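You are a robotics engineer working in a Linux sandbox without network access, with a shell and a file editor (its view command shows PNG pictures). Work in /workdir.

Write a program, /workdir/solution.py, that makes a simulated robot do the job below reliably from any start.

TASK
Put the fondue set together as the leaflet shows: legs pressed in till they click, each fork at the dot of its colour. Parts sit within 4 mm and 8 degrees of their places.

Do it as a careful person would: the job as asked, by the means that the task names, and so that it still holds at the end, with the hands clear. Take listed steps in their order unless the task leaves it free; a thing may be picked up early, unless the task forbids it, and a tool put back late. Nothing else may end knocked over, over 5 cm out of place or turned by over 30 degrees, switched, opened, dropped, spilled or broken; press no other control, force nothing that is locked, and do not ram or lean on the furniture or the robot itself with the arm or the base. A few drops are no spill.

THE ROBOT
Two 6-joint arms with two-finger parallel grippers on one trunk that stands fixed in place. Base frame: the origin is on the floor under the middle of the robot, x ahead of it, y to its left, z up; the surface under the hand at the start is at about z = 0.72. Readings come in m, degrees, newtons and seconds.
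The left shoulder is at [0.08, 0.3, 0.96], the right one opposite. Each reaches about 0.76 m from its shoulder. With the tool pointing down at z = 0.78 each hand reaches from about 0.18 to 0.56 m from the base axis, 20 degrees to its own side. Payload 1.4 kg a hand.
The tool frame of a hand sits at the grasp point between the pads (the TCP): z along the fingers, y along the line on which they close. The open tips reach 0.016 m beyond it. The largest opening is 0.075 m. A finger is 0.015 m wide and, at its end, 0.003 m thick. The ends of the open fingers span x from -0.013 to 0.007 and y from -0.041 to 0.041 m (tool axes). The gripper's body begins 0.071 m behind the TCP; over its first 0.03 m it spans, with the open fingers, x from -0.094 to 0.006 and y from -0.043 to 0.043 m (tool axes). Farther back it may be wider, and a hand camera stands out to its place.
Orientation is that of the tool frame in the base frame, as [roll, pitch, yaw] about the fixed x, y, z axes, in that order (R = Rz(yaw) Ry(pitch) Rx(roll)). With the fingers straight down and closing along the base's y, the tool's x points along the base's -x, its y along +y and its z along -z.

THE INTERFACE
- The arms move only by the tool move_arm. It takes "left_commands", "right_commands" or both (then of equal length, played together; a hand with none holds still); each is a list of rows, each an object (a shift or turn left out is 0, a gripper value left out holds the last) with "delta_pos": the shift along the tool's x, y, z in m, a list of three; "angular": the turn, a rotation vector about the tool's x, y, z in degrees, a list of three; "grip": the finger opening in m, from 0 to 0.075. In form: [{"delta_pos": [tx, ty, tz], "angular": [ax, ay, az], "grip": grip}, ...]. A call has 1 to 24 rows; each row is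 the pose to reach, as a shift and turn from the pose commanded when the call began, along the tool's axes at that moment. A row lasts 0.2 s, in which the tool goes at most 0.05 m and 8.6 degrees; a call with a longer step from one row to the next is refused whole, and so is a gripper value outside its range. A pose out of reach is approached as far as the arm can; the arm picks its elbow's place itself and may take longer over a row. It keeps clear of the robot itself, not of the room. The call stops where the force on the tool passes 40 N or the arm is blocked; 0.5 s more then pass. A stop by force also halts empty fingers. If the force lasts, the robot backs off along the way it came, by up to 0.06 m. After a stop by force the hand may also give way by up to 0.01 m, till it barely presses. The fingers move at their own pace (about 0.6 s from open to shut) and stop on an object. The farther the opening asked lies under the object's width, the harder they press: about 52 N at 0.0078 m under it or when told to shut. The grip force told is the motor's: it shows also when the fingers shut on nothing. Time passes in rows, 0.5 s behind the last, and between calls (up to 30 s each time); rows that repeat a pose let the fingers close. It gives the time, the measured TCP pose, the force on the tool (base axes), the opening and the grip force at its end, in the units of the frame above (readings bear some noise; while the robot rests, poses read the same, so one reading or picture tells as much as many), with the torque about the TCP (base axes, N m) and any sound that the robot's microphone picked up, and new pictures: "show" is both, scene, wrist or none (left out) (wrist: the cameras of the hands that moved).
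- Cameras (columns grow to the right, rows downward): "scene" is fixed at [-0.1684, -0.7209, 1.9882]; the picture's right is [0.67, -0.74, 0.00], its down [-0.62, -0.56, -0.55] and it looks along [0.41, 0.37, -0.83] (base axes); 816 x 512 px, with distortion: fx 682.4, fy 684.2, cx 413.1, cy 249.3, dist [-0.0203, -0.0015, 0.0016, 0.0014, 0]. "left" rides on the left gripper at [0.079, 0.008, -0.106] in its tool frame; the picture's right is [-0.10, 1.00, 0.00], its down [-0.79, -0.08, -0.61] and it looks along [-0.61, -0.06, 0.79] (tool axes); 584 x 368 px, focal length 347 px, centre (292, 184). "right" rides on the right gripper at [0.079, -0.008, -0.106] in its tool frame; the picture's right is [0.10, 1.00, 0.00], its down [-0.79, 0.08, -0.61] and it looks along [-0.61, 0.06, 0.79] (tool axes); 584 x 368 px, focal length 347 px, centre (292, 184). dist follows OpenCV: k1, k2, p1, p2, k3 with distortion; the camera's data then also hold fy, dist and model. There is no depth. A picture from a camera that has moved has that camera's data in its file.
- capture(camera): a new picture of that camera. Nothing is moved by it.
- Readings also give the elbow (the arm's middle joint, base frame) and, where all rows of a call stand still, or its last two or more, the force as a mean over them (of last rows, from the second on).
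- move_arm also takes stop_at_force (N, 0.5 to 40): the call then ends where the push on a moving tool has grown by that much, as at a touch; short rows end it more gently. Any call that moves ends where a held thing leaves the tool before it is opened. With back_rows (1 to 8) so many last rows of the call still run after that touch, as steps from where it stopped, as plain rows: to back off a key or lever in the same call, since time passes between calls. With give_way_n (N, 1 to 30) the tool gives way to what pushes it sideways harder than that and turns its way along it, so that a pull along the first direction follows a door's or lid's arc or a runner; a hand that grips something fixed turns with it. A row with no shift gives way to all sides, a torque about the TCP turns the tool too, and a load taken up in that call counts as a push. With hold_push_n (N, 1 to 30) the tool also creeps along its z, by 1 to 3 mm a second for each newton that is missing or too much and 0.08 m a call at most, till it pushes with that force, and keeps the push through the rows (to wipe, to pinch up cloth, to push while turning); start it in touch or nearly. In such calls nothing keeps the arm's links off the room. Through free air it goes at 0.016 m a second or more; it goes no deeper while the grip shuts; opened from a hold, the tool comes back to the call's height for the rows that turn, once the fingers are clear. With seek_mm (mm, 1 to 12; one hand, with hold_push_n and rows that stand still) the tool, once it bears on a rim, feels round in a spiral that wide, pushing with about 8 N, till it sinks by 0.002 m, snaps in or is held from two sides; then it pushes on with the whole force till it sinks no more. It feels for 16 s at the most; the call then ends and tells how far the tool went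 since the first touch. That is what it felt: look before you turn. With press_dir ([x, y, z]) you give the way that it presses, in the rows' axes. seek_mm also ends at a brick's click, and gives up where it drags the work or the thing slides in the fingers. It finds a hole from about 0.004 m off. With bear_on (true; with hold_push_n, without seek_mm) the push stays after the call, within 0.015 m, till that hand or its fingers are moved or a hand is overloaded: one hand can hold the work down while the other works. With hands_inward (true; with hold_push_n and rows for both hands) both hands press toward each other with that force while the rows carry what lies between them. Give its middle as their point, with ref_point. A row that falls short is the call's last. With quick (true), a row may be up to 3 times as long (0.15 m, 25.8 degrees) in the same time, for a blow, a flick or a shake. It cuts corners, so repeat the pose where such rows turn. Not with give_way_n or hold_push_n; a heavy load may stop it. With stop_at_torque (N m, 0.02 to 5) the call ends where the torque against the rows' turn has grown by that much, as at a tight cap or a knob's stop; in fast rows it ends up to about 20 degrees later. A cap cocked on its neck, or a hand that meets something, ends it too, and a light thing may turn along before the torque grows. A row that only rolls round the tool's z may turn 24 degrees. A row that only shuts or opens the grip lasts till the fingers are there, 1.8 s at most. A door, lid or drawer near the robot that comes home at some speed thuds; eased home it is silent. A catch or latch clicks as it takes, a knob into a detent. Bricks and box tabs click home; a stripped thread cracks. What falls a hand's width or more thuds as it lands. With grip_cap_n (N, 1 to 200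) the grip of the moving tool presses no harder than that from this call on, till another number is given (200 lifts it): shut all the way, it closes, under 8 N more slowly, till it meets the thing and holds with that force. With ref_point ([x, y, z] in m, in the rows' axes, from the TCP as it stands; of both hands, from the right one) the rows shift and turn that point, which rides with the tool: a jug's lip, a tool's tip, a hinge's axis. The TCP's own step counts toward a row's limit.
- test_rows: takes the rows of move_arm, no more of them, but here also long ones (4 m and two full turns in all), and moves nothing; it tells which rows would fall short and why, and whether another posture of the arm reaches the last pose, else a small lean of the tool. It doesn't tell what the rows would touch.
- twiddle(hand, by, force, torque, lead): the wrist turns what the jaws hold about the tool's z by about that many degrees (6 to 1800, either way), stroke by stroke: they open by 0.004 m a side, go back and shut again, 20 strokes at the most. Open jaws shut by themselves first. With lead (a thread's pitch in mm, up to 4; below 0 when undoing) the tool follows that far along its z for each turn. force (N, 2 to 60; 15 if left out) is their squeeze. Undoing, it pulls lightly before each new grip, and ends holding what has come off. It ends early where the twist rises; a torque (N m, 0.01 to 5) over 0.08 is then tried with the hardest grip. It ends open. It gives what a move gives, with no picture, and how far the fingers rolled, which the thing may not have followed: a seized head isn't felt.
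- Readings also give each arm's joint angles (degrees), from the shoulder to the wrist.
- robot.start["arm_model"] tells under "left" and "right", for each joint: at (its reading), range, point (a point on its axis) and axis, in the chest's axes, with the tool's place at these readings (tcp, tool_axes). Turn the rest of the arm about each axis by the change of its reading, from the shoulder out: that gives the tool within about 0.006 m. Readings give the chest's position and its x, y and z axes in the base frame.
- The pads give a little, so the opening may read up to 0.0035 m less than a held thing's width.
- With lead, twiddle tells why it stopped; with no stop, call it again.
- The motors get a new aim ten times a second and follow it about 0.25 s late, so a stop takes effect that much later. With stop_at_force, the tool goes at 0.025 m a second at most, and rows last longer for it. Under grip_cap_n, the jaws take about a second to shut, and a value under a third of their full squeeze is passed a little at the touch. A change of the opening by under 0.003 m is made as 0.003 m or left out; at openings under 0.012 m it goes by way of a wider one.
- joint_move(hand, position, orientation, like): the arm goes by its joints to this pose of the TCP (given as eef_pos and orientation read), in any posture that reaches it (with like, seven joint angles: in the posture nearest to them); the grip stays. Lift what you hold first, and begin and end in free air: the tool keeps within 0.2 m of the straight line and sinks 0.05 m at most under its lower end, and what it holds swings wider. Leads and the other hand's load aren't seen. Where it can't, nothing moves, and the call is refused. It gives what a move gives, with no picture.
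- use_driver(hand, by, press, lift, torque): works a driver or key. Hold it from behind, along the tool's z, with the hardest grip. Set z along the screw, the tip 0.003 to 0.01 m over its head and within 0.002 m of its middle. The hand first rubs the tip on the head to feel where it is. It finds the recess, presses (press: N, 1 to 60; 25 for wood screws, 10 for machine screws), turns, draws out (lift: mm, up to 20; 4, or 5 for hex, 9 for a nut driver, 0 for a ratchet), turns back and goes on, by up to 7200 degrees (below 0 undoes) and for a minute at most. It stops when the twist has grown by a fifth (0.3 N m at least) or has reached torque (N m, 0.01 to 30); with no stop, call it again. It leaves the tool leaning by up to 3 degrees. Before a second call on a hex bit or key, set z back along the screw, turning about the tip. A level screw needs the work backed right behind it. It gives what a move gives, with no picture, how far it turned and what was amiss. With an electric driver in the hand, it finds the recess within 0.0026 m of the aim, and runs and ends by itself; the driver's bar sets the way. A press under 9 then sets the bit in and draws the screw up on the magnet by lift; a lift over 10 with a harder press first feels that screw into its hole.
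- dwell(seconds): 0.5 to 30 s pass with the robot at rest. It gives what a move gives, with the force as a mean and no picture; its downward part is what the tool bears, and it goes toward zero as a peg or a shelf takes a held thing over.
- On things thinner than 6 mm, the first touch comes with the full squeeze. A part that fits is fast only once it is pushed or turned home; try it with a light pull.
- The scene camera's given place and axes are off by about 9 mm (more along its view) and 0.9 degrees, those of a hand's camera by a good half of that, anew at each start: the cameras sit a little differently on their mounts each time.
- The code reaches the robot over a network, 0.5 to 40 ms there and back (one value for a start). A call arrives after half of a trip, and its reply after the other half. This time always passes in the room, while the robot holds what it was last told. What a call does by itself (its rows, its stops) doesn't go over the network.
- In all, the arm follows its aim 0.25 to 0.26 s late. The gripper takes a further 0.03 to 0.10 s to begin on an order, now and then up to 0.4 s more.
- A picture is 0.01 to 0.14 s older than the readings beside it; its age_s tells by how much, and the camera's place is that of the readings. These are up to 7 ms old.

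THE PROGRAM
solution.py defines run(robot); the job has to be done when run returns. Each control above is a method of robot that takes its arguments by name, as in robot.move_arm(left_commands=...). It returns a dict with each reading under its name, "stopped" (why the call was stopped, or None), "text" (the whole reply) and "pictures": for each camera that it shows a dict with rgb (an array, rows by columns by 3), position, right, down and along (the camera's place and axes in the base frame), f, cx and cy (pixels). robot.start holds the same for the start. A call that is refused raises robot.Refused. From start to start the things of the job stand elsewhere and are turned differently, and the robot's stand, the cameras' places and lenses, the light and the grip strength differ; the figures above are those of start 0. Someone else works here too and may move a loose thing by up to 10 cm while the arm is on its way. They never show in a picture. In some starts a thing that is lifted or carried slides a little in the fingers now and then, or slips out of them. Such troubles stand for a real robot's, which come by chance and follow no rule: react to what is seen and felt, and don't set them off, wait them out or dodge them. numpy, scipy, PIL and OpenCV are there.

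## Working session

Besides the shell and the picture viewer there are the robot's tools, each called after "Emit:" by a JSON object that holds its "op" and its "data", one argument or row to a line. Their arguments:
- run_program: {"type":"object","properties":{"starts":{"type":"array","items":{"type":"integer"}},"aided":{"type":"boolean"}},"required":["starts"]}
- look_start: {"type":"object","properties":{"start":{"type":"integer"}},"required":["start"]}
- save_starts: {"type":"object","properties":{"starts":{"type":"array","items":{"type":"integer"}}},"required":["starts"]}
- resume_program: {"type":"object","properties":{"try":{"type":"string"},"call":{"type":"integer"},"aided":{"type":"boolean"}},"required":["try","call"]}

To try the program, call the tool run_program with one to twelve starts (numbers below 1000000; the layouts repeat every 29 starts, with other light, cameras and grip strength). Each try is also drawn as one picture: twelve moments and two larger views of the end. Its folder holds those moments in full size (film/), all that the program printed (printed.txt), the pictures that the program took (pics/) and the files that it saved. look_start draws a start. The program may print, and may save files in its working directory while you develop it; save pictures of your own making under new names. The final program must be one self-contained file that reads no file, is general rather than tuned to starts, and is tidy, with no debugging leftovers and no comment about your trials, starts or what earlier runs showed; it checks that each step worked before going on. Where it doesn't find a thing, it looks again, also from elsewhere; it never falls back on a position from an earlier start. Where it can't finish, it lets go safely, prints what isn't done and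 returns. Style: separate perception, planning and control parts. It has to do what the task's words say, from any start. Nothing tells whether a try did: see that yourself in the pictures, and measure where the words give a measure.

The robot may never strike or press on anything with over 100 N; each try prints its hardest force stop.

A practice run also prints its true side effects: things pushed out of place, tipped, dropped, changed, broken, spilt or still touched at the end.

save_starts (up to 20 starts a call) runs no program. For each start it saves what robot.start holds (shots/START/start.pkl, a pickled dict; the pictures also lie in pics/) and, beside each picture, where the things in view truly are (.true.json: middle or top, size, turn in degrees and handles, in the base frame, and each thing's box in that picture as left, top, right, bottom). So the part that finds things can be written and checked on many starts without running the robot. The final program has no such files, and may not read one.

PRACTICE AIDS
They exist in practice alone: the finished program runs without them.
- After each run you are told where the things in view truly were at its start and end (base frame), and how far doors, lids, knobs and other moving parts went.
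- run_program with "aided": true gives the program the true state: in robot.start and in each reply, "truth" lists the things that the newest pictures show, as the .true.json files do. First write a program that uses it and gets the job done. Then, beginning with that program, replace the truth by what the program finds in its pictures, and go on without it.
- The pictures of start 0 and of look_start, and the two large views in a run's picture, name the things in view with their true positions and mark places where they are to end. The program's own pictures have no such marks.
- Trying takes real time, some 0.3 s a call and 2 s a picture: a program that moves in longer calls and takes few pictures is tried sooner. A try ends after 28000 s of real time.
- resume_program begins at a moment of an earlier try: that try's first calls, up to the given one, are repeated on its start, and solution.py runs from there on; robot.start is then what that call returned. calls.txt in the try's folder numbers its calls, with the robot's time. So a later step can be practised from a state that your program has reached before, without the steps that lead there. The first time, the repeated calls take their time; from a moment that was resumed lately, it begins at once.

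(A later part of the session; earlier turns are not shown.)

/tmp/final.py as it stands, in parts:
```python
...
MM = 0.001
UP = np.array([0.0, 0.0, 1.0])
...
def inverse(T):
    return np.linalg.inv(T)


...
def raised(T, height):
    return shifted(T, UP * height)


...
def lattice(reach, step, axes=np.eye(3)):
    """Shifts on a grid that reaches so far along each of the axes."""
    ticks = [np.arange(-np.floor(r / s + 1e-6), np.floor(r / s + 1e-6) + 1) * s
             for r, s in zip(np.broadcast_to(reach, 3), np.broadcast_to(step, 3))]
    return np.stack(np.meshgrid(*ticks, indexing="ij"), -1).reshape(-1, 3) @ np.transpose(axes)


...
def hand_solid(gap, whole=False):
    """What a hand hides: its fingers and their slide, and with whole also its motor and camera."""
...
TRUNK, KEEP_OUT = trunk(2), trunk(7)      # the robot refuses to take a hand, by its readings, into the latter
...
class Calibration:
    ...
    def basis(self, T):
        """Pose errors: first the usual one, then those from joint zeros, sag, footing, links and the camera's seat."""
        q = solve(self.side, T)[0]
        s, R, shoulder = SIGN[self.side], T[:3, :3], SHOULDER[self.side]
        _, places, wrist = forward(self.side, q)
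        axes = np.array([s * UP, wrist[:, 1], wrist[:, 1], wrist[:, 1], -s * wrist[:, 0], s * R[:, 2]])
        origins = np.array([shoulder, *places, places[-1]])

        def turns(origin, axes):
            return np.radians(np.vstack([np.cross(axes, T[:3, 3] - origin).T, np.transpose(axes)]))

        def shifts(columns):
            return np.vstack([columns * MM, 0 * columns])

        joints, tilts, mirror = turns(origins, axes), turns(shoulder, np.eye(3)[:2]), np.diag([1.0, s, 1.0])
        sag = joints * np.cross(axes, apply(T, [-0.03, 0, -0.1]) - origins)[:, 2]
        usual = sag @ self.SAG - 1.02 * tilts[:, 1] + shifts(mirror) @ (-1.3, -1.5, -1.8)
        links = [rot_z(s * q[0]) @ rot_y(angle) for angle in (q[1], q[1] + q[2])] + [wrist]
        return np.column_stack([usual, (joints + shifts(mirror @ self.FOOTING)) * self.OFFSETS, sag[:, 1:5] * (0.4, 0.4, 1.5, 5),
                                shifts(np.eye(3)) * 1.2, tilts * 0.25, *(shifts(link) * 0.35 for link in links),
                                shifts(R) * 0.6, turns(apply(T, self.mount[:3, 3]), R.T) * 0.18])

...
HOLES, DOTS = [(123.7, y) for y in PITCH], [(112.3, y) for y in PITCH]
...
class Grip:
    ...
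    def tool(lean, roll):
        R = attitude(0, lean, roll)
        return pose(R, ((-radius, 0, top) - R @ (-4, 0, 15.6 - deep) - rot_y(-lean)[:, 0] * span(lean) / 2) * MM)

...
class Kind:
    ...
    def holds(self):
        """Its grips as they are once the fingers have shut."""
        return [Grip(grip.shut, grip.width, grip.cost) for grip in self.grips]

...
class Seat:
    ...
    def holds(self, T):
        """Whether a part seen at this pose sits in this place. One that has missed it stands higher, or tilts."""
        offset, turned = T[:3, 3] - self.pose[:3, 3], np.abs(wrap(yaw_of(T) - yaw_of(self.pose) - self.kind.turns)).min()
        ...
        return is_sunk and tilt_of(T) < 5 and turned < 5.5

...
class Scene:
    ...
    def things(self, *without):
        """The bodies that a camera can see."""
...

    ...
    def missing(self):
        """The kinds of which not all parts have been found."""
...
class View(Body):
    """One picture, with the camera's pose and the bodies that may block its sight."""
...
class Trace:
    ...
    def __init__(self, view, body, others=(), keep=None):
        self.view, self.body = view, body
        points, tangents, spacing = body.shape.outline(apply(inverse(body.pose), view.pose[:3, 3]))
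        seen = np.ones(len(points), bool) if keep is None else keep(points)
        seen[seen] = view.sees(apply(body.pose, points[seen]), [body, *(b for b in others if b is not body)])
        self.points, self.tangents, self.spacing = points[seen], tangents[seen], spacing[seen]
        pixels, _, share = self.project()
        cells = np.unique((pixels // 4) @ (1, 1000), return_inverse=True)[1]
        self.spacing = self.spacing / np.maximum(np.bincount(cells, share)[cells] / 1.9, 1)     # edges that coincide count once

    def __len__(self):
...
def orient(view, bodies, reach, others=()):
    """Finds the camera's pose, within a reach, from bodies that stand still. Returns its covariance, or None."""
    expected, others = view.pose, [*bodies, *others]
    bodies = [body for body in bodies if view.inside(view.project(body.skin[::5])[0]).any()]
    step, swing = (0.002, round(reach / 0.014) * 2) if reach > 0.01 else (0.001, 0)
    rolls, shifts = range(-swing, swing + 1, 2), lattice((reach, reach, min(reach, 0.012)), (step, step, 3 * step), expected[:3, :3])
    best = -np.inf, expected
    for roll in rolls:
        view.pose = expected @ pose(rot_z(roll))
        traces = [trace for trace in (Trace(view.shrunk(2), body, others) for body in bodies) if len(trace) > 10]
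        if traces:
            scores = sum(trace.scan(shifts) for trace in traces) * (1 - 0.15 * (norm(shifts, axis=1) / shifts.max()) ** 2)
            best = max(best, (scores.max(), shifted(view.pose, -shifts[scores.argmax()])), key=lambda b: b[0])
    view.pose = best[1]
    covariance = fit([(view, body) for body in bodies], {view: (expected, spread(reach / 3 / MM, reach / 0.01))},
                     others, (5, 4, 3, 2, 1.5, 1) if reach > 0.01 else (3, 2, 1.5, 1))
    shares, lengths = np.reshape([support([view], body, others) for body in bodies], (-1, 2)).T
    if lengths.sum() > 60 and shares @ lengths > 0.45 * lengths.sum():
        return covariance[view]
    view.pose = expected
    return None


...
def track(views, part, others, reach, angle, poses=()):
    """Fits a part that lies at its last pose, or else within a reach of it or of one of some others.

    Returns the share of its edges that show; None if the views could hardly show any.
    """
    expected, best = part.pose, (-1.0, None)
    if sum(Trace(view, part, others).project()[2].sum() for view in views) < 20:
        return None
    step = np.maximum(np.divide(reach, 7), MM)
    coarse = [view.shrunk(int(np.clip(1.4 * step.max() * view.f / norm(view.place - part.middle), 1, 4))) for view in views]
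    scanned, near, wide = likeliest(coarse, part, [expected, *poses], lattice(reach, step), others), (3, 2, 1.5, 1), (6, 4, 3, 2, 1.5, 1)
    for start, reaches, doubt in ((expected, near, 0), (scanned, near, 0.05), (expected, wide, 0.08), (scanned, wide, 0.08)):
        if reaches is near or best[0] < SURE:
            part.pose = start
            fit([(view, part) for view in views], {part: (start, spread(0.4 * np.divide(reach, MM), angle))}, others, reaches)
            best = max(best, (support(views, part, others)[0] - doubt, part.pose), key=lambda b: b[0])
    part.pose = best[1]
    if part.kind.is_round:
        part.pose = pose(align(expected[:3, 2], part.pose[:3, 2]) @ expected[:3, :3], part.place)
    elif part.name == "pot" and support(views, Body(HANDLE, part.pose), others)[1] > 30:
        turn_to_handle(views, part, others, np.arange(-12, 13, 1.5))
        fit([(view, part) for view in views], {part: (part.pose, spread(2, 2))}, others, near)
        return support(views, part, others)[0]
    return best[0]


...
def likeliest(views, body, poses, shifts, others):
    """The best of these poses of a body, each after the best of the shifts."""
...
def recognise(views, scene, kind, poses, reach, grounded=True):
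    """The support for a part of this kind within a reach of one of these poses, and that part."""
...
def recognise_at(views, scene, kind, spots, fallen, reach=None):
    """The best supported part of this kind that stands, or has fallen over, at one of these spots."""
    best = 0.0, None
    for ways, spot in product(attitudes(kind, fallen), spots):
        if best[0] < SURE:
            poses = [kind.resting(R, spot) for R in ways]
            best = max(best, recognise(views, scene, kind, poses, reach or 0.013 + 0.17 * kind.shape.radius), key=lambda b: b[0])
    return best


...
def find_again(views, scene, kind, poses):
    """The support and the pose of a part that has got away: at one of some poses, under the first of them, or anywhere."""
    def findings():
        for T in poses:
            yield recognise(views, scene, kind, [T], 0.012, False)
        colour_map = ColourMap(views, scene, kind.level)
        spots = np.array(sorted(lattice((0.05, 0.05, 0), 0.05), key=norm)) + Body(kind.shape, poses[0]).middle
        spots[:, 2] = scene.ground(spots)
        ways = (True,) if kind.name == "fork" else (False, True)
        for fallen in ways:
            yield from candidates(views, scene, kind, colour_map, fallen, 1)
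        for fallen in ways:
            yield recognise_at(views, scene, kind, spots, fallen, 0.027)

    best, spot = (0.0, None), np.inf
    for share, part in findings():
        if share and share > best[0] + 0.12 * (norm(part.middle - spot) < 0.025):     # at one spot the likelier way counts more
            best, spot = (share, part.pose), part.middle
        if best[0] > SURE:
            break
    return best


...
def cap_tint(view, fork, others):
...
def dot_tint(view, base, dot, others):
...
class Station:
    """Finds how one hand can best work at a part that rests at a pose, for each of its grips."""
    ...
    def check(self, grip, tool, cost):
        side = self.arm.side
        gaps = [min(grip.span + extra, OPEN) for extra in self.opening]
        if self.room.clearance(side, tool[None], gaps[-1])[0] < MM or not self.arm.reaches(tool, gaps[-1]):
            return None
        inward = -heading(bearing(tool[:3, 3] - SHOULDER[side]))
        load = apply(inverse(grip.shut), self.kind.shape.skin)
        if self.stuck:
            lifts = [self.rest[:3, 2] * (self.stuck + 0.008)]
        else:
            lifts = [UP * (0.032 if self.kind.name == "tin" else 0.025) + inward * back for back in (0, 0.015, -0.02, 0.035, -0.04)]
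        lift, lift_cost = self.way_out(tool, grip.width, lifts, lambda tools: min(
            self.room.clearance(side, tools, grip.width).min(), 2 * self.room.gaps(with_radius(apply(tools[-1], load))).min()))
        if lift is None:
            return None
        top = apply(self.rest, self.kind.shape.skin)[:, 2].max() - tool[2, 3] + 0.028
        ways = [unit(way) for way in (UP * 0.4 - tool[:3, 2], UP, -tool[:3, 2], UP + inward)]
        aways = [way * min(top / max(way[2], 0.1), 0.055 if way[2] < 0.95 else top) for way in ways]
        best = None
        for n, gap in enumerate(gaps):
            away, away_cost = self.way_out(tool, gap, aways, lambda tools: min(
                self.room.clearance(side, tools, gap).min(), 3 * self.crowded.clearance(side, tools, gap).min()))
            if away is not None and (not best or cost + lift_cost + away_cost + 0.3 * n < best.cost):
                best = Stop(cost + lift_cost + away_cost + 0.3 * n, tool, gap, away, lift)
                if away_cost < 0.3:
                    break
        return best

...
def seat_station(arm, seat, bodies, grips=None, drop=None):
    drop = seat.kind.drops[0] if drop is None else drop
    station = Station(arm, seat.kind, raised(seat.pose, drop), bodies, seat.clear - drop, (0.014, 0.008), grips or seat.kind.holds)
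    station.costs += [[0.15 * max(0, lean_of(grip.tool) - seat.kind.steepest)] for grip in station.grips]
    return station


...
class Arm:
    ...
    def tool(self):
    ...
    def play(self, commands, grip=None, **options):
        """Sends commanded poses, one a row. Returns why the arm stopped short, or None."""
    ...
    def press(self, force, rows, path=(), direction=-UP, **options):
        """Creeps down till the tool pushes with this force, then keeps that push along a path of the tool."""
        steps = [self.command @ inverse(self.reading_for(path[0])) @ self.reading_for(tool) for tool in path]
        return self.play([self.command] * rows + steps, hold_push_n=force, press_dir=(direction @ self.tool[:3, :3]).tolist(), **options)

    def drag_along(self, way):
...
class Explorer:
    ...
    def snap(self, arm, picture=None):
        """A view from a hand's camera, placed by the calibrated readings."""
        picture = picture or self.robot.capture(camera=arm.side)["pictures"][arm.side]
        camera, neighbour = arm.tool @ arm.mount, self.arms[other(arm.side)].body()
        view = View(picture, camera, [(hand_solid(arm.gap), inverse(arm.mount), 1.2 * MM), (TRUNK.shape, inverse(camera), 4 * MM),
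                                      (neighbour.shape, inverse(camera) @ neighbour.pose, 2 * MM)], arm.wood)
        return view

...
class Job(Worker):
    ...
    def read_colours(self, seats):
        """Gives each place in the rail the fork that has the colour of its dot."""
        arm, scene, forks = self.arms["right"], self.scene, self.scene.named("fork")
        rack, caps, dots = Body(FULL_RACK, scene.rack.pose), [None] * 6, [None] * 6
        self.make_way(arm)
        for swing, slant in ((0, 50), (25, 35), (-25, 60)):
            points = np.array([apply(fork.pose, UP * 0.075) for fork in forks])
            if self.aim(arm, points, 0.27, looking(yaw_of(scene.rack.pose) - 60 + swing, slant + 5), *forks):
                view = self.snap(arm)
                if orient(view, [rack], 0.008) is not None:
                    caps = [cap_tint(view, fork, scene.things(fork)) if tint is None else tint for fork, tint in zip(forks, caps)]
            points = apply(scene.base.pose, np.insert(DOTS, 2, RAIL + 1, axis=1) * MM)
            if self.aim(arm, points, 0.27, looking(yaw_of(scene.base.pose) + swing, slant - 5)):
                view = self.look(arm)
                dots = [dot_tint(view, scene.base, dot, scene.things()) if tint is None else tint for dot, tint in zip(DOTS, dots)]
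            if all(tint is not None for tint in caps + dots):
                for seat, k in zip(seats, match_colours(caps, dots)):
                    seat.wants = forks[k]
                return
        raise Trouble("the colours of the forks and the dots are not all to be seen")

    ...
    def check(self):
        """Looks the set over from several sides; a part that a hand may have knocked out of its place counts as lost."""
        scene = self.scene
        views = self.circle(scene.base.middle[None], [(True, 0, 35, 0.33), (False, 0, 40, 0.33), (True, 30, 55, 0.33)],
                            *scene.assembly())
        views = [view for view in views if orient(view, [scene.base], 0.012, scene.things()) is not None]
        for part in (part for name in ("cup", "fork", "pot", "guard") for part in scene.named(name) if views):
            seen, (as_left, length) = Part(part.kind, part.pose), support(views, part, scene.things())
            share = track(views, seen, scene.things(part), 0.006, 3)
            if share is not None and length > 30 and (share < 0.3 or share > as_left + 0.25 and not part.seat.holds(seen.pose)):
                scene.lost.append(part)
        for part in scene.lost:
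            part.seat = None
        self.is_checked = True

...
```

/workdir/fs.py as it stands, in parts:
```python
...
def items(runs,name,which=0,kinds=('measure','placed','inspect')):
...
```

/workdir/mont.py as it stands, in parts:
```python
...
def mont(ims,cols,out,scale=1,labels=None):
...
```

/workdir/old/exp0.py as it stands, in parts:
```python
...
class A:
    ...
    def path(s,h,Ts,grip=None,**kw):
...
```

```bash
cd /workdir && cp -r src /tmp/src_pre_wrap && python3 - <<'E'
import re,glob
def sub(a,b):
    hit=[f for f in glob.glob('src/[a-j]_*.py') if a in open(f).read()]
    assert len(hit)==1,(a,hit)
    s=open(hit[0]).read();assert s.count(a)==1;open(hit[0],'w').write(s.replace(a,b))
sub("""        return np.column_stack([usual, (joints + shifts(mirror @ self.FOOTING)) * self.OFFSETS, sag[:, 1:5] * (0.4, 0.4, 1.5, 5),
""","""        return np.column_stack([usual, (joints + shifts(mirror @ self.FOOTING)) * self.OFFSETS,
                                sag[:, 1:5] * (0.4, 0.4, 1.5, 5),
""")
sub("""        self.spacing = self.spacing / np.maximum(np.bincount(cells, share)[cells] / 1.9, 1)     # edges that coincide count once
""","""        self.spacing = self.spacing / np.maximum(np.bincount(cells, share)[cells] / 1.9, 1)     # coinciding edges count once
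""")
sub("""    rolls, shifts = range(-swing, swing + 1, 2), lattice((reach, reach, min(reach, 0.012)), (step, step, 3 * step), expected[:3, :3])
""","""    rolls = range(-swing, swing + 1, 2)
    shifts = lattice((reach, reach, min(reach, 0.012)), (step, step, 3 * step), expected[:3, :3])
""")
sub("""    scanned, near, wide = likeliest(coarse, part, [expected, *poses], lattice(reach, step), others), (3, 2, 1.5, 1), (6, 4, 3, 2, 1.5, 1)
""","""    scanned = likeliest(coarse, part, [expected, *poses], lattice(reach, step), others)
    near, wide = (3, 2, 1.5, 1), (6, 4, 3, 2, 1.5, 1)
""")
sub("""            best = max(best, recognise(views, scene, kind, poses, reach or 0.013 + 0.17 * kind.shape.radius), key=lambda b: b[0])
""","""            found = recognise(views, scene, kind, poses, reach or 0.013 + 0.17 * kind.shape.radius)
            best = max(best, found, key=lambda b: b[0])
""")
sub("""     # at one spot the likelier way counts more""","""     # at one spot, favour the likelier way""")
sub("""            lifts = [UP * (0.032 if self.kind.name == "tin" else 0.025) + inward * back for back in (0, 0.015, -0.02, 0.035, -0.04)]
""","""            rise = UP * (0.032 if self.kind.name == "tin" else 0.025)
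            lifts = [rise + inward * back for back in (0, 0.015, -0.02, 0.035, -0.04)]
""")
sub("""    station = Station(arm, seat.kind, raised(seat.pose, drop), bodies, seat.clear - drop, (0.014, 0.008), grips or seat.kind.holds)
""","""    station = Station(arm, seat.kind, raised(seat.pose, drop), bodies, seat.clear - drop, (0.014, 0.008),
                      grips or seat.kind.holds)
""")
sub("""        return self.play([self.command] * rows + steps, hold_push_n=force, press_dir=(direction @ self.tool[:3, :3]).tolist(), **options)
""","""        way = (direction @ self.tool[:3, :3]).tolist()
        return self.play([self.command] * rows + steps, hold_push_n=force, press_dir=way, **options)
""")
sub("""        view = View(picture, camera, [(hand_solid(arm.gap), inverse(arm.mount), 1.2 * MM), (TRUNK.shape, inverse(camera), 4 * MM),
""","""        view = View(picture, camera, [(hand_solid(arm.gap), inverse(arm.mount), 1.2 * MM),
                                      (TRUNK.shape, inverse(camera), 4 * MM),
""")
sub("""                    caps = [cap_tint(view, fork, scene.things(fork)) if tint is None else tint for fork, tint in zip(forks, caps)]
""","""                    caps = [cap_tint(view, fork, scene.things(fork)) if tint is None else tint
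                            for fork, tint in zip(forks, caps)]
""")
sub("""                dots = [dot_tint(view, scene.base, dot, scene.things()) if tint is None else tint for dot, tint in zip(DOTS, dots)]
""","""                dots = [dot_tint(view, scene.base, dot, scene.things()) if tint is None else tint
                        for dot, tint in zip(DOTS, dots)]
""")
sub("""            if share is not None and length > 30 and (share < 0.3 or share > as_left + 0.25 and not part.seat.holds(seen.pose)):
""","""            if share is None or length <= 30:
                continue
            if share < 0.3 or share > as_left + 0.25 and not part.seat.holds(seen.pose):
""") if False else None
E
python3 build.py /tmp/final.py; grep -n "found" /tmp/final.py | sed -n 1,40p; sed -n 1408,1432p /tmp/final.py;  sed -n 1600,1615p /tmp/final.py; sed -n 2985,3080p /tmp/final.py
```

```text
3080 lines
538:        """Records that the camera was found at this pose, so surely, at this reading."""
889:        self.lost = []            # the things that have to be found again
927:        """The kinds of which not all parts have been found."""
1087:        """The length of edge that is found and that is expected, across each of six directions."""
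1171:    found, length = np.array([Trace(view, body, others).support() for view in views]).transpose(1, 0, 2)
1172:    mean = found.sum() / (length.sum() + 1e-9)
1173:    weakest = ((found + 5 * mean) / (length + 5)).min(1)
1237:    small, shifts, found = [view.shrunk(3) for view in views], lattice((0.04, 0.04, 0), 0.005), []
1243:            found.append((scores.max(), shifted(body.pose, shifts[scores.argmax()])))
1245:    for _, T in sorted(found, key=lambda f: -f[0]):
1283:    found = colours(tints)
1284:    return len(tints) > 20 and all(found[name].mean() >= share for name, share in part.kind.colours.items())
1326:    found = [tried(guess) for guess in guesses(best_views(views, Body(shape, T), others, 8), shape, T[:3, 3], reach, yaws, 3)]
1328:        found += [tried(start @ pose(p=np.multiply(pitch, k))) for (_, start), k in product(found, (-2, -1, 1, 2))]
1329:    return max([(0.4, None), *found], key=lambda f: f[0])[1]
1365:            for name, found in colours(view.shrunk(2).tints(points[seen])).items():
1366:                shares[name][seen] += weight * found
1426:            found = recognise(views, scene, kind, poses, reach or 0.013 + 0.17 * kind.shape.radius)
1427:            best = max(best, found, key=lambda b: b[0])
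1440:    found = []
1442:        if sum(share > SURE for share, _ in found) < wanted:
1444:            if share > LIKELY and all(norm(part.middle - rival.middle) > 0.02 for _, rival in found):
1445:                found.append((share, part))
1446:    return sorted(found, key=lambda f: -f[0])[:wanted]
1533:                found = self.bodies[k].shape.distance(apply(self.backs[k], points[near])) - radii[near]
1534:                gaps[near] = np.minimum(gaps[near], found)
1584:        self.found = {}
1588:        if index not in self.found:
1596:            self.found[index] = best
1597:        return self.found[index]
1934:    found = []
1936:        if len(found) >= 3 and costs[k] > sorted(found)[2][0]:
1944:                found.append((costs[k] + 8 * hidden.mean(), k))
1945:    return [tools[k] for _, k in sorted(found)[:3]]
    if kind.name == "pot" and share > 0.4:
        turn_to_handle([view.shrunk(2) for view in best_views(views, part, others, 10)], part, others, np.arange(0, 360, 4))
        share, moved = fit_loosely(chosen, part, spread(5, 12), others)
    hover = (part.skin[:, 2] - scene.ground(part.skin)).min() * grounded
    clash = min(body.shape.distance(apply(inverse(body.pose), part.skin)).min() for body in others)
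    if share < LIKELY or abs(hover) > 0.012 or clash < -0.006 or not has_its_colours(moved, part, others):
        return 0.0, part
    sight = unit(np.mean([unit(part.middle - view.place) for view in chosen], axis=0))
    part.pose = shifted(part.pose, sight * hover / max(-sight[2], 0.5))
    return share, part


def recognise_at(views, scene, kind, spots, fallen, reach=None):
    """The best supported part of this kind that stands, or has fallen over, at one of these spots."""
    best = 0.0, None
    for ways, spot in product(attitudes(kind, fallen), spots):
        if best[0] < SURE:
            poses = [kind.resting(R, spot) for R in ways]
            found = recognise(views, scene, kind, poses, reach or 0.013 + 0.17 * kind.shape.radius)
            best = max(best, found, key=lambda b: b[0])
    return best


def open_spots(scene, kind, colour_map, fallen):
    """The spots where a map has the colours of a kind and no known part stands."""
        side = self.arm.side
        gaps = [min(grip.span + extra, OPEN) for extra in self.opening]
        if self.room.clearance(side, tool[None], gaps[-1])[0] < MM or not self.arm.reaches(tool, gaps[-1]):
            return None
        inward = -heading(bearing(tool[:3, 3] - SHOULDER[side]))
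        load = apply(inverse(grip.shut), self.kind.shape.skin)
        if self.stuck:
            lifts = [self.rest[:3, 2] * (self.stuck + 0.008)]
        else:
            rise = UP * (0.032 if self.kind.name == "tin" else 0.025)
            lifts = [rise + inward * back for back in (0, 0.015, -0.02, 0.035, -0.04)]
        lift, lift_cost = self.way_out(tool, grip.width, lifts, lambda tools: min(
            self.room.clearance(side, tools, grip.width).min(), 2 * self.room.gaps(with_radius(apply(tools[-1], load))).min()))
        if lift is None:
            return None
        top = apply(self.rest, self.kind.shape.skin)[:, 2].max() - tool[2, 3] + 0.028
    def find(self, thing):
        """Finds a lost thing again; a part may turn out to sit in its place."""
        if thing is self.scene.base:
            self.relocate_base()
        else:
            taken = [part.seat for part in self.scene.parts]
            seats = [seat for seat in self.seats.get(thing.name, ()) if seat not in taken and seat.wants in (None, thing)]
            before = thing.middle
            self.search(thing, [thing.origin, *(seat.pose for seat in seats)])
            thing.is_dim = norm(thing.middle - before) < 0.005
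            if thing.name != "leg":
                thing.seat = next((seat for seat in seats if seat.holds(thing.pose)), None)
        self.scene.lost.remove(thing)

    def check(self):
        """Looks the set over from several sides; a part that a hand may have knocked out of its place counts as lost."""
        scene = self.scene
        views = self.circle(scene.base.middle[None], [(True, 0, 35, 0.33), (False, 0, 40, 0.33), (True, 30, 55, 0.33)],
                            *scene.assembly())
        views = [view for view in views if orient(view, [scene.base], 0.012, scene.things()) is not None]
        for part in (part for name in ("cup", "fork", "pot", "guard") for part in scene.named(name) if views):
            seen, (as_left, length) = Part(part.kind, part.pose), support(views, part, scene.things())
            share = track(views, seen, scene.things(part), 0.006, 3)
            if share is not None and length > 30 and (share < 0.3 or share > as_left + 0.25 and not part.seat.holds(seen.pose)):
                scene.lost.append(part)
        for part in scene.lost:
            part.seat = None
        self.is_checked = True

    def step(self):
        """Does the next thing that is called for. Returns whether there was any."""
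        holder = next((arm for arm in self.arms.values() if arm.part), None)
        if self.scene.base in self.scene.lost:
            self.find(self.scene.base)
        elif holder and self.errands:
            self.deliver(holder, self.errands.pop())
            self.is_checked = bool(self.scene.loose())
        elif holder:
            self.set_down(holder, self.planner.parking_places(holder.part, holder.part.middle))
        elif self.scene.lost:
            self.find(self.scene.lost[0])
        elif self.shut_in:
            self.bring_out(self.shut_in[0])
        elif norm(self.dragged) > 0.035 and self.pushes < 3:
            self.push_base_back()
        elif not self.is_checked:
            self.check()
        elif self.open_seats():
            self.fill(self.open_seats())
        else:
            return False
        return True

    def assemble(self):
        troubles = []
        for _ in range(self.MOST_STEPS):
            try:
                if not self.step():
                    return
            except Trouble as trouble:
                troubles.append((str(trouble), len(self.scene.loose())))
                if len(troubles) > self.MOST_TROUBLES or troubles.count(troubles[-1]) > (4 if isinstance(trouble, Lost) else 3):
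                    raise
                print(f"Trying again: {trouble}.")
                if isinstance(trouble, Misheld):
                    self.errands = []
                doubted = trouble.thing if isinstance(trouble, Lost) else isinstance(trouble, Bumped) and self.scene.base
                if doubted and doubted not in self.scene.lost:
                    self.scene.lost.append(doubted)

    def finish(self):
        """Lets go of what is still held, takes the hands clear and tells what is not done."""
        for arm in self.arms.values():
            with suppress(Trouble):
                if arm.part:
                    self.set_down(arm, self.planner.parking_places(arm.part, arm.part.middle))
        for arm in self.arms.values():
            with suppress(Trouble):
                self.make_way(arm)
        seated = [part.name for part in self.scene.parts if part.seat]
        undone = [f"{kind.count - seated.count(name)} x {name}" for name, kind in KINDS.items() if seated.count(name) < kind.count]
        print(f"Not in place: {', '.join(undone)}." if undone else "The fondue set is put together.")

    def run(self):
        try:
            self.survey()
            self.assemble()
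        except Trouble as trouble:
            print(f"Giving up: {trouble}.")
        self.finish()


def run(robot):
    cv2.setNumThreads(1)
    Job(robot).run()
```

```bash
cd /workdir && python3 - <<'E'
import re,glob
def sub(a,b):
    hit=[f for f in glob.glob('src/[a-j]_*.py') if a in open(f).read()]
    assert len(hit)==1,(a,hit)
    s=open(hit[0]).read();assert s.count(a)==1;open(hit[0],'w').write(s.replace(a,b))
sub("""        undone = [f"{kind.count - seated.count(name)} x {name}" for name, kind in KINDS.items() if seated.count(name) < kind.count]
""","""        missing = {name: kind.count - seated.count(name) for name, kind in KINDS.items()}
        undone = [f"{count} x {name}" for name, count in missing.items() if count > 0]
""")
E
python3 build.py /workdir/solution.py && python3 lint.py solution.py; grep -n "devcfg\|devhooks\|open(\|pickle\|imwrite\|truth" solution.py; python3 -c "import solution; print('ok')"
```

```text
3081 lines
unused def run
unused local enter attempt 2783
dups []
longest 128 0
['self.bias = np.zeros(6)           # what the last picture showed the calibration to be off by here', '"""Shares of a way, one a row, for a move that takes so many rows at full speed and starts and ends gently."""']
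528:    def truth(self, reading):
531:    def reading(self, truth):
532:        T = truth
534:            T = nudged(truth, -self.basis(T) @ self.weights)
539:        truth = camera @ inverse(self.mount)
540:        doubt = 3 * carried(truth[:3, 3] - camera[:3, 3]) @ covariance @ carried(truth[:3, 3] - camera[:3, 3]).T
542:        self.sightings.append([white, self.basis(reading), reading, truth])
561:        for white, basis, reading, truth in calibration.sightings:
565:                A[:, -3:] = -carried(truth[:3, 3] - landmark.place)[:, [0, 1, 5]] * (0.03, 0.03, 0.1)
566:            rows.append((white @ A, white @ (step_between(reading, truth) - basis[:, 0])))
1907:        tools = np.array([start, *(arm.truth_for(T) for T in forward(arm.side, q[1:])[0])])
2031:        return self.truth_for(self.reading)
2052:    def truth_for(self, reading):
2053:        return nudged(self.calibration.truth(reading), self.bias)
2195:                self.barred.append(self.truth_for(forward(self.side, corners[-1])[0]))
2327:            view.pose, view.wood = arm.truth_for(reading) @ arm.mount, arm.wood
2430:            arm.set_bias(step_between(arm.calibration.truth(arm.reading), view.pose @ inverse(arm.mount)))
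2505:            arm.set_bias(step_between(arm.calibration.truth(arm.reading), views[0].pose @ inverse(arm.mount)), False)
ok
```

```bash
cd /workdir && grep -c "actual" solution.py; grep -n "truth" src/[a-j]_*.py | grep -v "# dev$" | wc -l; grep -n "truth" src/[a-j]_*.py | grep "# dev$"; grep -n "truth" src/dev*.py | head -20
```

```text
0
18
```

```bash
cd /workdir && sed -i 's/truth_for/actual_for/g; s/\btruth\b/actual/g' src/[a-j]_*.py && python3 build.py /workdir/solution.py && python3 lint.py solution.py; grep -n "actual" solution.py; python3 -c "import solution; print('ok')"; cp solution.py /tmp/final_v1.py; cp -r src /tmp/src_v1
```

```text
3081 lines
unused def run
unused local enter attempt 2783
dups []
longest 128 0
['self.bias = np.zeros(6)           # what the last picture showed the calibration to be off by here', '"""Shares of a way, one a row, for a move that takes so many rows at full speed and starts and ends gently."""']
528:    def actual(self, reading):
531:    def reading(self, actual):
532:        T = actual
534:            T = nudged(actual, -self.basis(T) @ self.weights)
539:        actual = camera @ inverse(self.mount)
540:        doubt = 3 * carried(actual[:3, 3] - camera[:3, 3]) @ covariance @ carried(actual[:3, 3] - camera[:3, 3]).T
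542:        self.sightings.append([white, self.basis(reading), reading, actual])
561:        for white, basis, reading, actual in calibration.sightings:
565:                A[:, -3:] = -carried(actual[:3, 3] - landmark.place)[:, [0, 1, 5]] * (0.03, 0.03, 0.1)
566:            rows.append((white @ A, white @ (step_between(reading, actual) - basis[:, 0])))
1907:        tools = np.array([start, *(arm.actual_for(T) for T in forward(arm.side, q[1:])[0])])
2031:        return self.actual_for(self.reading)
2052:    def actual_for(self, reading):
2053:        return nudged(self.calibration.actual(reading), self.bias)
2195:                self.barred.append(self.actual_for(forward(self.side, corners[-1])[0]))
2327:            view.pose, view.wood = arm.actual_for(reading) @ arm.mount, arm.wood
2430:            arm.set_bias(step_between(arm.calibration.actual(arm.reading), view.pose @ inverse(arm.mount)))
2505:            arm.set_bias(step_between(arm.calibration.actual(arm.reading), views[0].pose @ inverse(arm.mount)), False)
ok
```

Emit:
{"op": "run_program", "data": {
  "starts": [187,199,203,209,210,215]
}}

```text
start 187: the program ran to its end; ended at 1431 s after 976 calls; force stops 0; side effects: none; picture: runs/035_start187/film.png
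truly, at the start (base frame, m): fondue base middle [0.385, -0.06, 0.799], turned -90.0 degrees; fondue burner middle [0.576, -0.203, 0.742], turned 160.0 degrees; fuel tin middle [0.206, -0.217, 0.747], turned -175.0 degrees; burner cover middle [0.42, -0.26, 0.742], turned -90.0 degrees; flame snuffer middle [0.33, -0.26, 0.742], turned -90.0 degrees; pot ring middle [0.283, -0.387, 0.736], turned 85.0 degrees; fondue pot middle [0.339, 0.354, 0.767], turned 137.0 degrees; splash guard middle [0.47, -0.38, 0.741], turned -90.0 degrees; sauce cup middle [0.195, 0.166, 0.743], turned -92.0 degrees; sauce cup middle [0.298, 0.153, 0.746], turned 60.0 degrees; sauce cup middle [0.588, 0.287, 0.741], turned -55.0 degrees; sauce cup middle [0.631, -0.037, 0.737], turned 111.0 degrees; red fondue fork middle [0.363, -0.487, 0.835], turned -90.0 degrees; orange fondue fork middle [0.255, -0.487, 0.835], turned -90.0 degrees; yellow fondue fork middle [0.435, -0.487, 0.835], turned -90.0 degrees; green fondue fork middle [0.291, -0.487, 0.835], turned -90.0 degrees
truly, at the end (base frame, m): fondue base middle [0.386, -0.06, 0.799], turned -90.0 degrees; fondue burner middle [0.368, -0.06, 0.762], turned -173.0 degrees; burner cover middle [0.369, -0.06, 0.782], turned -55.0 degrees; pot ring middle [0.362, -0.071, 0.839], turned 150.0 degrees; fondue pot middle [0.331, -0.044, 0.876], turned -115.0 degrees; splash guard middle [0.369, -0.061, 0.92], turned -39.0 degrees; sauce cup middle [0.28, -0.173, 0.764], turned 14.0 degrees; sauce cup middle [0.367, 0.052, 0.764], turned 71.0 degrees; sauce cup middle [0.366, -0.174, 0.764], turned -117.0 degrees; sauce cup middle [0.281, 0.053, 0.764], turned 113.0 degrees; red fondue fork middle [0.509, 0.03, 0.853], turned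 29.0 degrees; orange fondue fork middle [0.509, -0.006, 0.853], turned -20.0 degrees; yellow fondue fork middle [0.509, -0.042, 0.853], turned 20.0 degrees; green fondue fork middle [0.509, -0.079, 0.853], turned -19.0 degrees; blue fondue fork middle [0.509, -0.114, 0.853], turned -50.0 degrees; white fondue fork middle [0.509, -0.15, 0.853], turned -40.0 degrees
Trying again: the snuffer is not where it was.
The fondue set is put together.

start 199: the program ran to its end; ended at 1569 s after 1060 calls; force stops 0; side effects: none; picture: runs/035_start199/film.png
truly, at the start (base frame, m): fondue base middle [0.435, -0.11, 0.799], turned -90.0 degrees; fondue burner middle [0.694, -0.04, 0.735], turned -150.0 degrees; fuel tin middle [0.298, -0.317, 0.747], turned 178.0 degrees; burner cover middle [0.47, -0.31, 0.742], turned -90.0 degrees; flame snuffer middle [0.38, -0.31, 0.742], turned -90.0 degrees; pot ring middle [0.342, -0.425, 0.736], turned -90.0 degrees; fondue pot middle [0.41, 0.303, 0.767], turned 117.0 degrees; splash guard middle [0.52, -0.43, 0.741], turned -90.0 degrees; sauce cup middle [0.265, 0.133, 0.746], turned -56.0 degrees; sauce cup middle [0.363, 0.127, 0.746], turned -165.0 degrees; sauce cup middle [0.477, 0.115, 0.746], turned -90.0 degrees; sauce cup middle [0.717, 0.265, 0.737], turned 140.0 degrees; red fondue fork middle [0.413, -0.537, 0.835], turned -90.0 degrees; orange fondue fork middle [0.305, -0.537, 0.835], turned -90.0 degrees; yellow fondue fork middle [0.485, -0.537, 0.835], turned -90.0 degrees; green fondue fork middle [0.341, -0.537, 0.835], turned -90.0 degrees
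truly, at the end (base frame, m): fondue base middle [0.407, -0.117, 0.799], turned -90.0 degrees; fondue burner middle [0.388, -0.117, 0.762], turned -99.0 degrees; burner cover middle [0.389, -0.118, 0.782], turned -59.0 degrees; pot ring middle [0.403, -0.117, 0.839], turned -90.0 degrees; fondue pot middle [0.353, -0.1, 0.876], turned -114.0 degrees; splash guard middle [0.392, -0.117, 0.92], turned -41.0 degrees; sauce cup middle [0.388, -0.23, 0.764], turned -132.0 degrees; sauce cup middle [0.387, -0.005, 0.764], turned -168.0 degrees; sauce cup middle [0.302, -0.005, 0.764], turned -118.0 degrees; sauce cup middle [0.302, -0.232, 0.764], turned 77.0 degrees; red fondue fork middle [0.531, -0.027, 0.853], turned 20.0 degrees; orange fondue fork middle [0.531, -0.063, 0.853], turned -21.0 degrees; yellow fondue fork middle [0.531, -0.099, 0.853], turned 10.0 degrees; green fondue fork middle [0.531, -0.135, 0.853], turned -19.0 degrees; blue fondue fork middle [0.53, -0.172, 0.853], turned -47.0 degrees; white fondue fork middle [0.531, -0.207, 0.853], turned -41.0 degrees
Trying again: the burner cannot be put in as it sits in the fingers.
Trying again: the cup is not where it was.
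The fondue set is put together.

start 203: the program ran to its end; ended at 1498 s after 1025 calls; force stops 0; side effects: none; picture: runs/035_start203/film.png
truly, at the start (base frame, m): fondue base middle [0.385, -0.11, 0.799], turned -90.0 degrees; fondue burner middle [0.51, -0.31, 0.744], turned -90.0 degrees; fuel tin middle [0.197, -0.213, 0.745], turned -84.0 degrees; burner cover middle [0.42, -0.31, 0.742], turned -90.0 degrees; flame snuffer middle [0.33, -0.31, 0.742], turned -90.0 degrees; pot ring middle [0.293, -0.425, 0.736], turned -90.0 degrees; fondue pot middle [0.35, 0.298, 0.767], turned 92.0 degrees; splash guard middle [0.47, -0.43, 0.741], turned -90.0 degrees; sauce cup middle [0.262, 0.135, 0.746], turned 100.0 degrees; sauce cup middle [0.195, 0.043, 0.744], turned 1.0 degrees; sauce cup middle [0.415, 0.185, 0.746], turned -96.0 degrees; sauce cup middle [0.661, 0.008, 0.737], turned 0.0 degrees; red fondue fork middle [0.363, -0.537, 0.835], turned -90.0 degrees; orange fondue fork middle [0.255, -0.537, 0.835], turned -90.0 degrees; yellow fondue fork middle [0.435, -0.537, 0.835], turned -90.0 degrees; green fondue fork middle [0.291, -0.537, 0.835], turned -90.0 degrees
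truly, at the end (base frame, m): fondue base middle [0.386, -0.11, 0.799], turned -90.0 degrees; fondue burner middle [0.368, -0.109, 0.762], turned -28.0 degrees; burner cover middle [0.37, -0.109, 0.782], turned -57.0 degrees; pot ring middle [0.381, -0.111, 0.839], turned -90.0 degrees; fondue pot middle [0.33, -0.095, 0.876], turned -115.0 degrees; splash guard middle [0.369, -0.112, 0.92], turned -35.0 degrees; sauce cup middle [0.367, -0.224, 0.764], turned 21.0 degrees; sauce cup middle [0.281, 0.003, 0.764], turned -105.0 degrees; sauce cup middle [0.367, 0.002, 0.764], turned -109.0 degrees; sauce cup middle [0.28, -0.225, 0.764], turned -40.0 degrees; red fondue fork middle [0.509, -0.021, 0.853], turned 31.0 degrees; orange fondue fork middle [0.509, -0.056, 0.853], turned -9.0 degrees; yellow fondue fork middle [0.509, -0.092, 0.853], turned 19.0 degrees; green fondue fork middle [0.509, -0.129, 0.853], turned -40.0 degrees; blue fondue fork middle [0.509, -0.164, 0.853], turned -51.0 degrees; white fondue fork middle [0.509, -0.2, 0.853], turned -40.0 degrees
Trying again: the burner is not where it was.
The fondue set is put together.

start 209: the program ran to its end; ended at 1384 s after 916 calls; force stops 0; side effects: none; picture: runs/035_start209/film.png
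truly, at the start (base frame, m): fondue base middle [0.385, -0.035, 0.799], turned -89.0 degrees; fondue burner middle [0.583, -0.161, 0.74], turned 104.0 degrees; fuel tin middle [0.191, -0.243, 0.743], turned -122.0 degrees; burner cover middle [0.422, -0.235, 0.742], turned -89.0 degrees; flame snuffer middle [0.283, -0.225, 0.742], turned 89.0 degrees; pot ring middle [0.296, -0.352, 0.736], turned -89.0 degrees; fondue pot middle [0.322, 0.329, 0.767], turned 91.0 degrees; splash guard middle [0.474, -0.354, 0.741], turned -89.0 degrees; sauce cup middle [0.232, 0.182, 0.746], turned -58.0 degrees; sauce cup middle [0.338, 0.189, 0.746], turned -89.0 degrees; sauce cup middle [0.417, 0.211, 0.746], turned 53.0 degrees; sauce cup middle [0.667, -0.034, 0.737], turned 58.0 degrees; red fondue fork middle [0.368, -0.463, 0.835], turned -89.0 degrees; orange fondue fork middle [0.26, -0.464, 0.835], turned -89.0 degrees; yellow fondue fork middle [0.44, -0.462, 0.835], turned -89.0 degrees; green fondue fork middle [0.296, -0.464, 0.835], turned -89.0 degrees
truly, at the end (base frame, m): fondue base middle [0.385, -0.036, 0.799], turned -89.0 degrees; fondue burner middle [0.367, -0.037, 0.762], turned 122.0 degrees; burner cover middle [0.368, -0.037, 0.782], turned -48.0 degrees; pot ring middle [0.38, -0.035, 0.839], turned -89.0 degrees; fondue pot middle [0.328, -0.019, 0.876], turned -114.0 degrees; splash guard middle [0.367, -0.036, 0.92], turned -45.0 degrees; sauce cup middle [0.368, -0.148, 0.764], turned -126.0 degrees; sauce cup middle [0.283, -0.151, 0.764], turned -128.0 degrees; sauce cup middle [0.364, 0.077, 0.764], turned 36.0 degrees; red fondue fork middle [0.507, 0.057, 0.853], turned 30.0 degrees; orange fondue fork middle [0.508, 0.021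, 0.853], turned 0.0 degrees; yellow fondue fork middle [0.509, -0.015, 0.853], turned 20.0 degrees; green fondue fork middle [0.509, -0.051, 0.853], turned -17.0 degrees; blue fondue fork middle [0.509, -0.088, 0.853], turned -30.0 degrees; white fondue fork middle [0.51, -0.124, 0.853], turned -50.0 degrees; stand leg middle [0.334, -0.095, 0.796], turned -140.0 degrees
The fondue set is put together.

start 210: the program ran to its end; ended at 1554 s after 996 calls; force stops 0; side effects: none; picture: runs/035_start210/film.png
truly, at the start (base frame, m): fondue base middle [0.385, -0.11, 0.799], turned -90.0 degrees; fondue burner middle [0.665, -0.098, 0.735], turned 26.0 degrees; fuel tin middle [0.25, -0.31, 0.747], turned -90.0 degrees; burner cover middle [0.42, -0.31, 0.742], turned -90.0 degrees; flame snuffer middle [0.36, -0.586, 0.733], turned 92.0 degrees; pot ring middle [0.292, -0.425, 0.736], turned -90.0 degrees; fondue pot middle [0.247, 0.293, 0.767], turned 176.0 degrees; splash guard middle [0.47, -0.43, 0.741], turned -90.0 degrees; sauce cup middle [0.197, 0.092, 0.744], turned -67.0 degrees; sauce cup middle [0.304, 0.105, 0.746], turned -156.0 degrees; sauce cup middle [0.631, -0.012, 0.737], turned -161.0 degrees; sauce cup middle [0.714, 0.241, 0.737], turned 153.0 degrees; red fondue fork middle [0.363, -0.537, 0.835], turned -90.0 degrees; orange fondue fork middle [0.255, -0.537, 0.835], turned -90.0 degrees; yellow fondue fork middle [0.435, -0.537, 0.835], turned -90.0 degrees; green fondue fork middle [0.291, -0.537, 0.835], turned -90.0 degrees
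truly, at the end (base frame, m): fondue base middle [0.386, -0.11, 0.799], turned -90.0 degrees; fondue burner middle [0.368, -0.111, 0.762], turned -37.0 degrees; burner cover middle [0.368, -0.112, 0.782], turned -65.0 degrees; pot ring middle [0.38, -0.11, 0.839], turned -90.0 degrees; fondue pot middle [0.33, -0.092, 0.876], turned -115.0 degrees; splash guard middle [0.369, -0.11, 0.92], turned -33.0 degrees; sauce cup middle [0.28, 0.002, 0.764], turned -171.0 degrees; sauce cup middle [0.366, -0.224, 0.764], turned 175.0 degrees; sauce cup middle [0.366, 0.003, 0.764], turned -171.0 degrees; sauce cup middle [0.282, -0.225, 0.764], turned 91.0 degrees; red fondue fork middle [0.509, -0.02, 0.853], turned 29.0 degrees; orange fondue fork middle [0.509, -0.057, 0.853], turned -10.0 degrees; yellow fondue fork middle [0.509, -0.093, 0.853], turned 28.0 degrees; green fondue fork middle [0.509, -0.128, 0.853], turned -40.0 degrees; blue fondue fork middle [0.509, -0.164, 0.853], turned -21.0 degrees; white fondue fork middle [0.509, -0.2, 0.853], turned -40.0 degrees
Trying again: no clear way for the right arm.
Trying again: no clear way for the right arm.
Trying again: the left arm stopped on its way: out of reach.
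Trying again: the fingers do not get to the cup.
The fondue set is put together.

start 215: the program ran to its end; ended at 1446 s after 952 calls; force stops 0; side effects: none; picture: runs/035_start215/film.png
truly, at the start (base frame, m): fondue base middle [0.385, -0.11, 0.799], turned -90.0 degrees; fondue burner middle [0.671, -0.088, 0.735], turned 127.0 degrees; fuel tin middle [0.25, -0.31, 0.747], turned -90.0 degrees; burner cover middle [0.411, -0.307, 0.742], turned 6.0 degrees; flame snuffer middle [0.192, -0.225, 0.735], turned -108.0 degrees; pot ring middle [0.293, -0.425, 0.736], turned -90.0 degrees; fondue pot middle [0.327, 0.255, 0.767], turned 90.0 degrees; splash guard middle [0.47, -0.43, 0.741], turned -90.0 degrees; sauce cup middle [0.197, 0.141, 0.745], turned -164.0 degrees; sauce cup middle [0.339, 0.095, 0.746], turned 127.0 degrees; sauce cup middle [0.503, 0.143, 0.746], turned -148.0 degrees; sauce cup middle [0.722, 0.088, 0.737], turned -23.0 degrees; red fondue fork middle [0.363, -0.537, 0.835], turned -90.0 degrees; orange fondue fork middle [0.255, -0.537, 0.835], turned -90.0 degrees; yellow fondue fork middle [0.435, -0.537, 0.835], turned -90.0 degrees; green fondue fork middle [0.291, -0.537, 0.835], turned -90.0 degrees
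truly, at the end (base frame, m): fondue base middle [0.386, -0.11, 0.799], turned -90.0 degrees; fondue burner middle [0.367, -0.111, 0.762], turned 133.0 degrees; burner cover middle [0.367, -0.113, 0.782], turned 40.0 degrees; pot ring middle [0.381, -0.11, 0.839], turned -90.0 degrees; fondue pot middle [0.331, -0.093, 0.876], turned -116.0 degrees; splash guard middle [0.368, -0.111, 0.92], turned -35.0 degrees; sauce cup middle [0.28, 0.002, 0.764], turned -51.0 degrees; sauce cup middle [0.367, -0.223, 0.765], turned 101.0 degrees; sauce cup middle [0.365, 0.002, 0.764], turned -160.0 degrees; sauce cup middle [0.281, -0.225, 0.764], turned -73.0 degrees; red fondue fork middle [0.509, -0.02, 0.853], turned 20.0 degrees; orange fondue fork middle [0.509, -0.056, 0.853], turned -13.0 degrees; yellow fondue fork middle [0.509, -0.092, 0.853], turned 20.0 degrees; green fondue fork middle [0.509, -0.128, 0.853], turned -21.0 degrees; blue fondue fork middle [0.509, -0.164, 0.853], turned -40.0 degrees; white fondue fork middle [0.509, -0.201, 0.853], turned -39.0 degrees
Trying again: the pot slipped out of the fingers.
The fondue set is put together.
```

View /workdir/runs/035_start187/film.png

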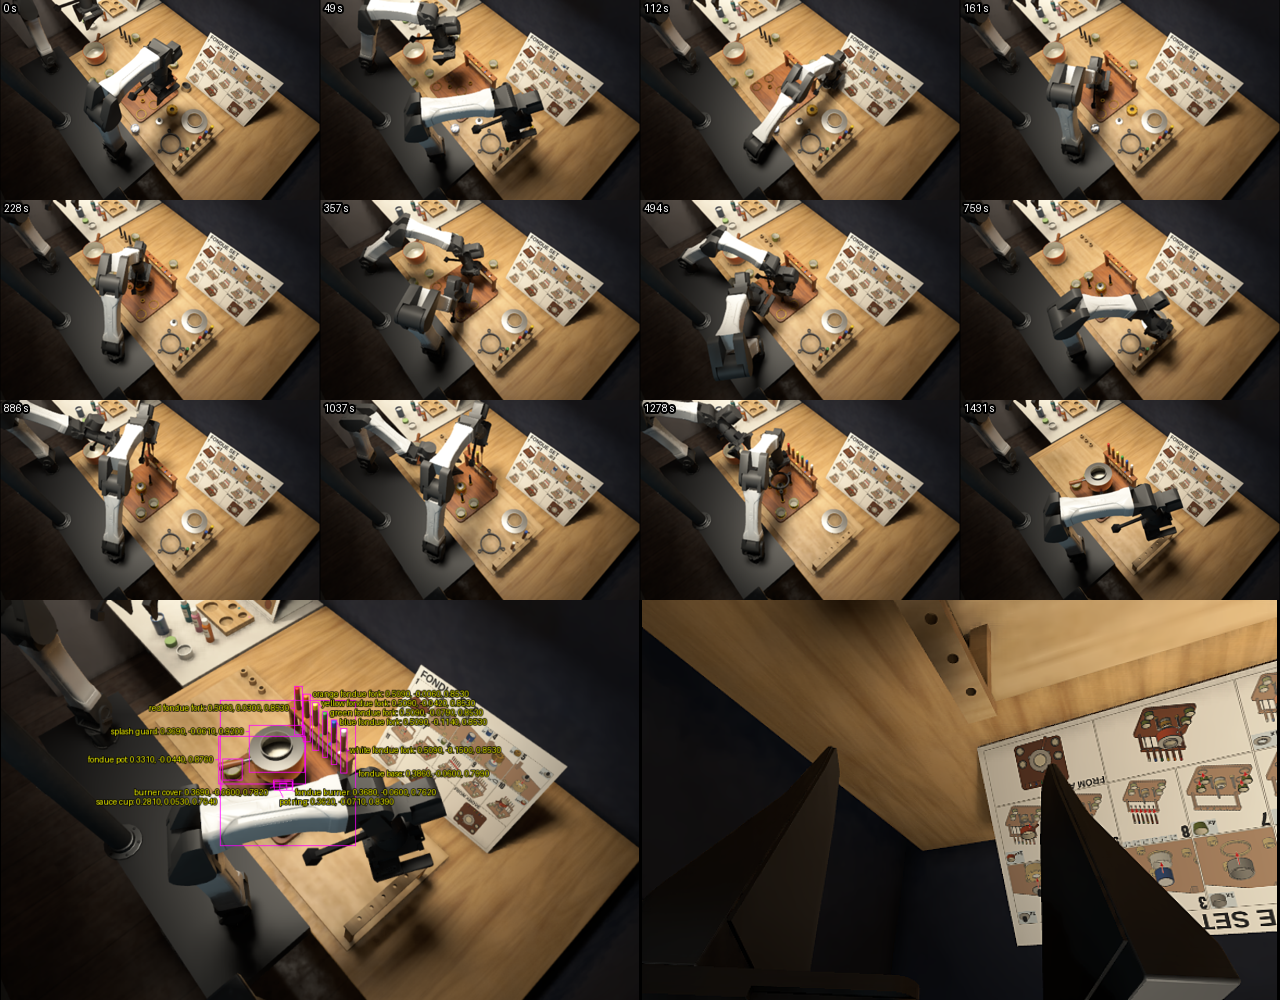

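```bash
cd /workdir && ls runs/035_start187 runs/035_start187/film && ls runs/035_start187/pics | tail -5 && cat ends.py
```

```text
runs/035_start187:
calls.txt
film
film.png
pics
printed.txt
solution.py

runs/035_start187/film:
00_0s.png
01_49s.png
02_112s.png
03_161s.png
04_228s.png
05_357s.png
06_494s.png
07_759s.png
08_886s.png
09_1037s.png
10_1278s.png
11_1431s.png
990_right.png
993_right.json
993_right.png
998_right.json
998_right.png
# ends.py RUN : the raw pictures of the final look-over of each start, one row a start
from show import *
ims=[];lab=[]
for d in sorted(glob.glob(f'runs/{sys.argv[1]}_*')):
    F=sorted(glob.glob(d+'/shots/*_check.pkl'))
    if not F: continue
    V,B,O=devhooks.load(F[-1])
    for v in (V+V)[:3]:
        ims.append(cv2.resize(cv2.imdecode(v.rgb,1) if v.rgb.ndim<3 else v.rgb,None,fx=.75,fy=.75,interpolation=cv2.INTER_AREA));lab.append(d[5:])
mont(ims,3,'v/a.png',1,lab)
```

```bash
cd /workdir && ls runs/035_start187/pics | sort -n | tail -12; ls runs/035_start187/pics | wc -l; tail -5 runs/035_start187/calls.txt; grep -c "" runs/035_start187/calls.txt; grep -i "click" runs/035_start187/calls.txt | head; cat mont.py
```

```text
1017_left.json
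1017_left.png
1021_right.json
1021_right.png
1022_left.json
1022_left.png
1028_right.json
1028_right.png
1031_left.json
1031_left.png
1035_right.json
1035_right.png
552
972 1415.8 s capture
973 1420.0 s move_arm
974 1424.3 s move_arm
975 1424.3 s capture
976 1431.0 s move_arm
976
import cv2,numpy as np,sys
def mont(ims,cols,out,scale=1,labels=None):
    ims=[cv2.imread(i) if isinstance(i,str) else i for i in ims]
    ims=[cv2.resize(i,None,fx=scale,fy=scale,interpolation=cv2.INTER_AREA if scale<1 else cv2.INTER_CUBIC) for i in ims]
    h=max(i.shape[0] for i in ims);w=max(i.shape[1] for i in ims)
    rows=-(-len(ims)//cols)
    M=np.zeros((rows*h,cols*w,3),np.uint8)
    for k,i in enumerate(ims):
        if i.ndim==2: i=cv2.cvtColor(i,cv2.COLOR_GRAY2BGR)
        i=i.copy()
        if labels: cv2.putText(i,str(labels[k]),(4,16),cv2.FONT_HERSHEY_SIMPLEX,.5,(0,255,255),1,cv2.LINE_AA)
        M[k//cols*h:k//cols*h+i.shape[0],k%cols*w:k%cols*w+i.shape[1]]=i
    cv2.imwrite(out,M)
```

```bash
cd /workdir && cat > lastpics.py <<'E'
# lastpics.py RUN [n] : the last n pictures of each start
import sys,glob,os,cv2
from mont import mont
n=int(sys.argv[2]) if len(sys.argv)>2 else 3
ims=[];lab=[]
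for d in sorted(glob.glob(f'runs/{sys.argv[1]}_*')):
    F=sorted(glob.glob(d+'/pics/*.png'),key=lambda f:int(os.path.basename(f).split('_')[0]))
    for f in F[-n:]:
        ims.append(cv2.imread(f)[::-1,::-1]);lab.append(d[14:]+' '+os.path.basename(f)[:-4])
mont(ims,n,'v/a.png',.75,lab)
E
python3 lastpics.py 035 3
```

```text
(no output)
```

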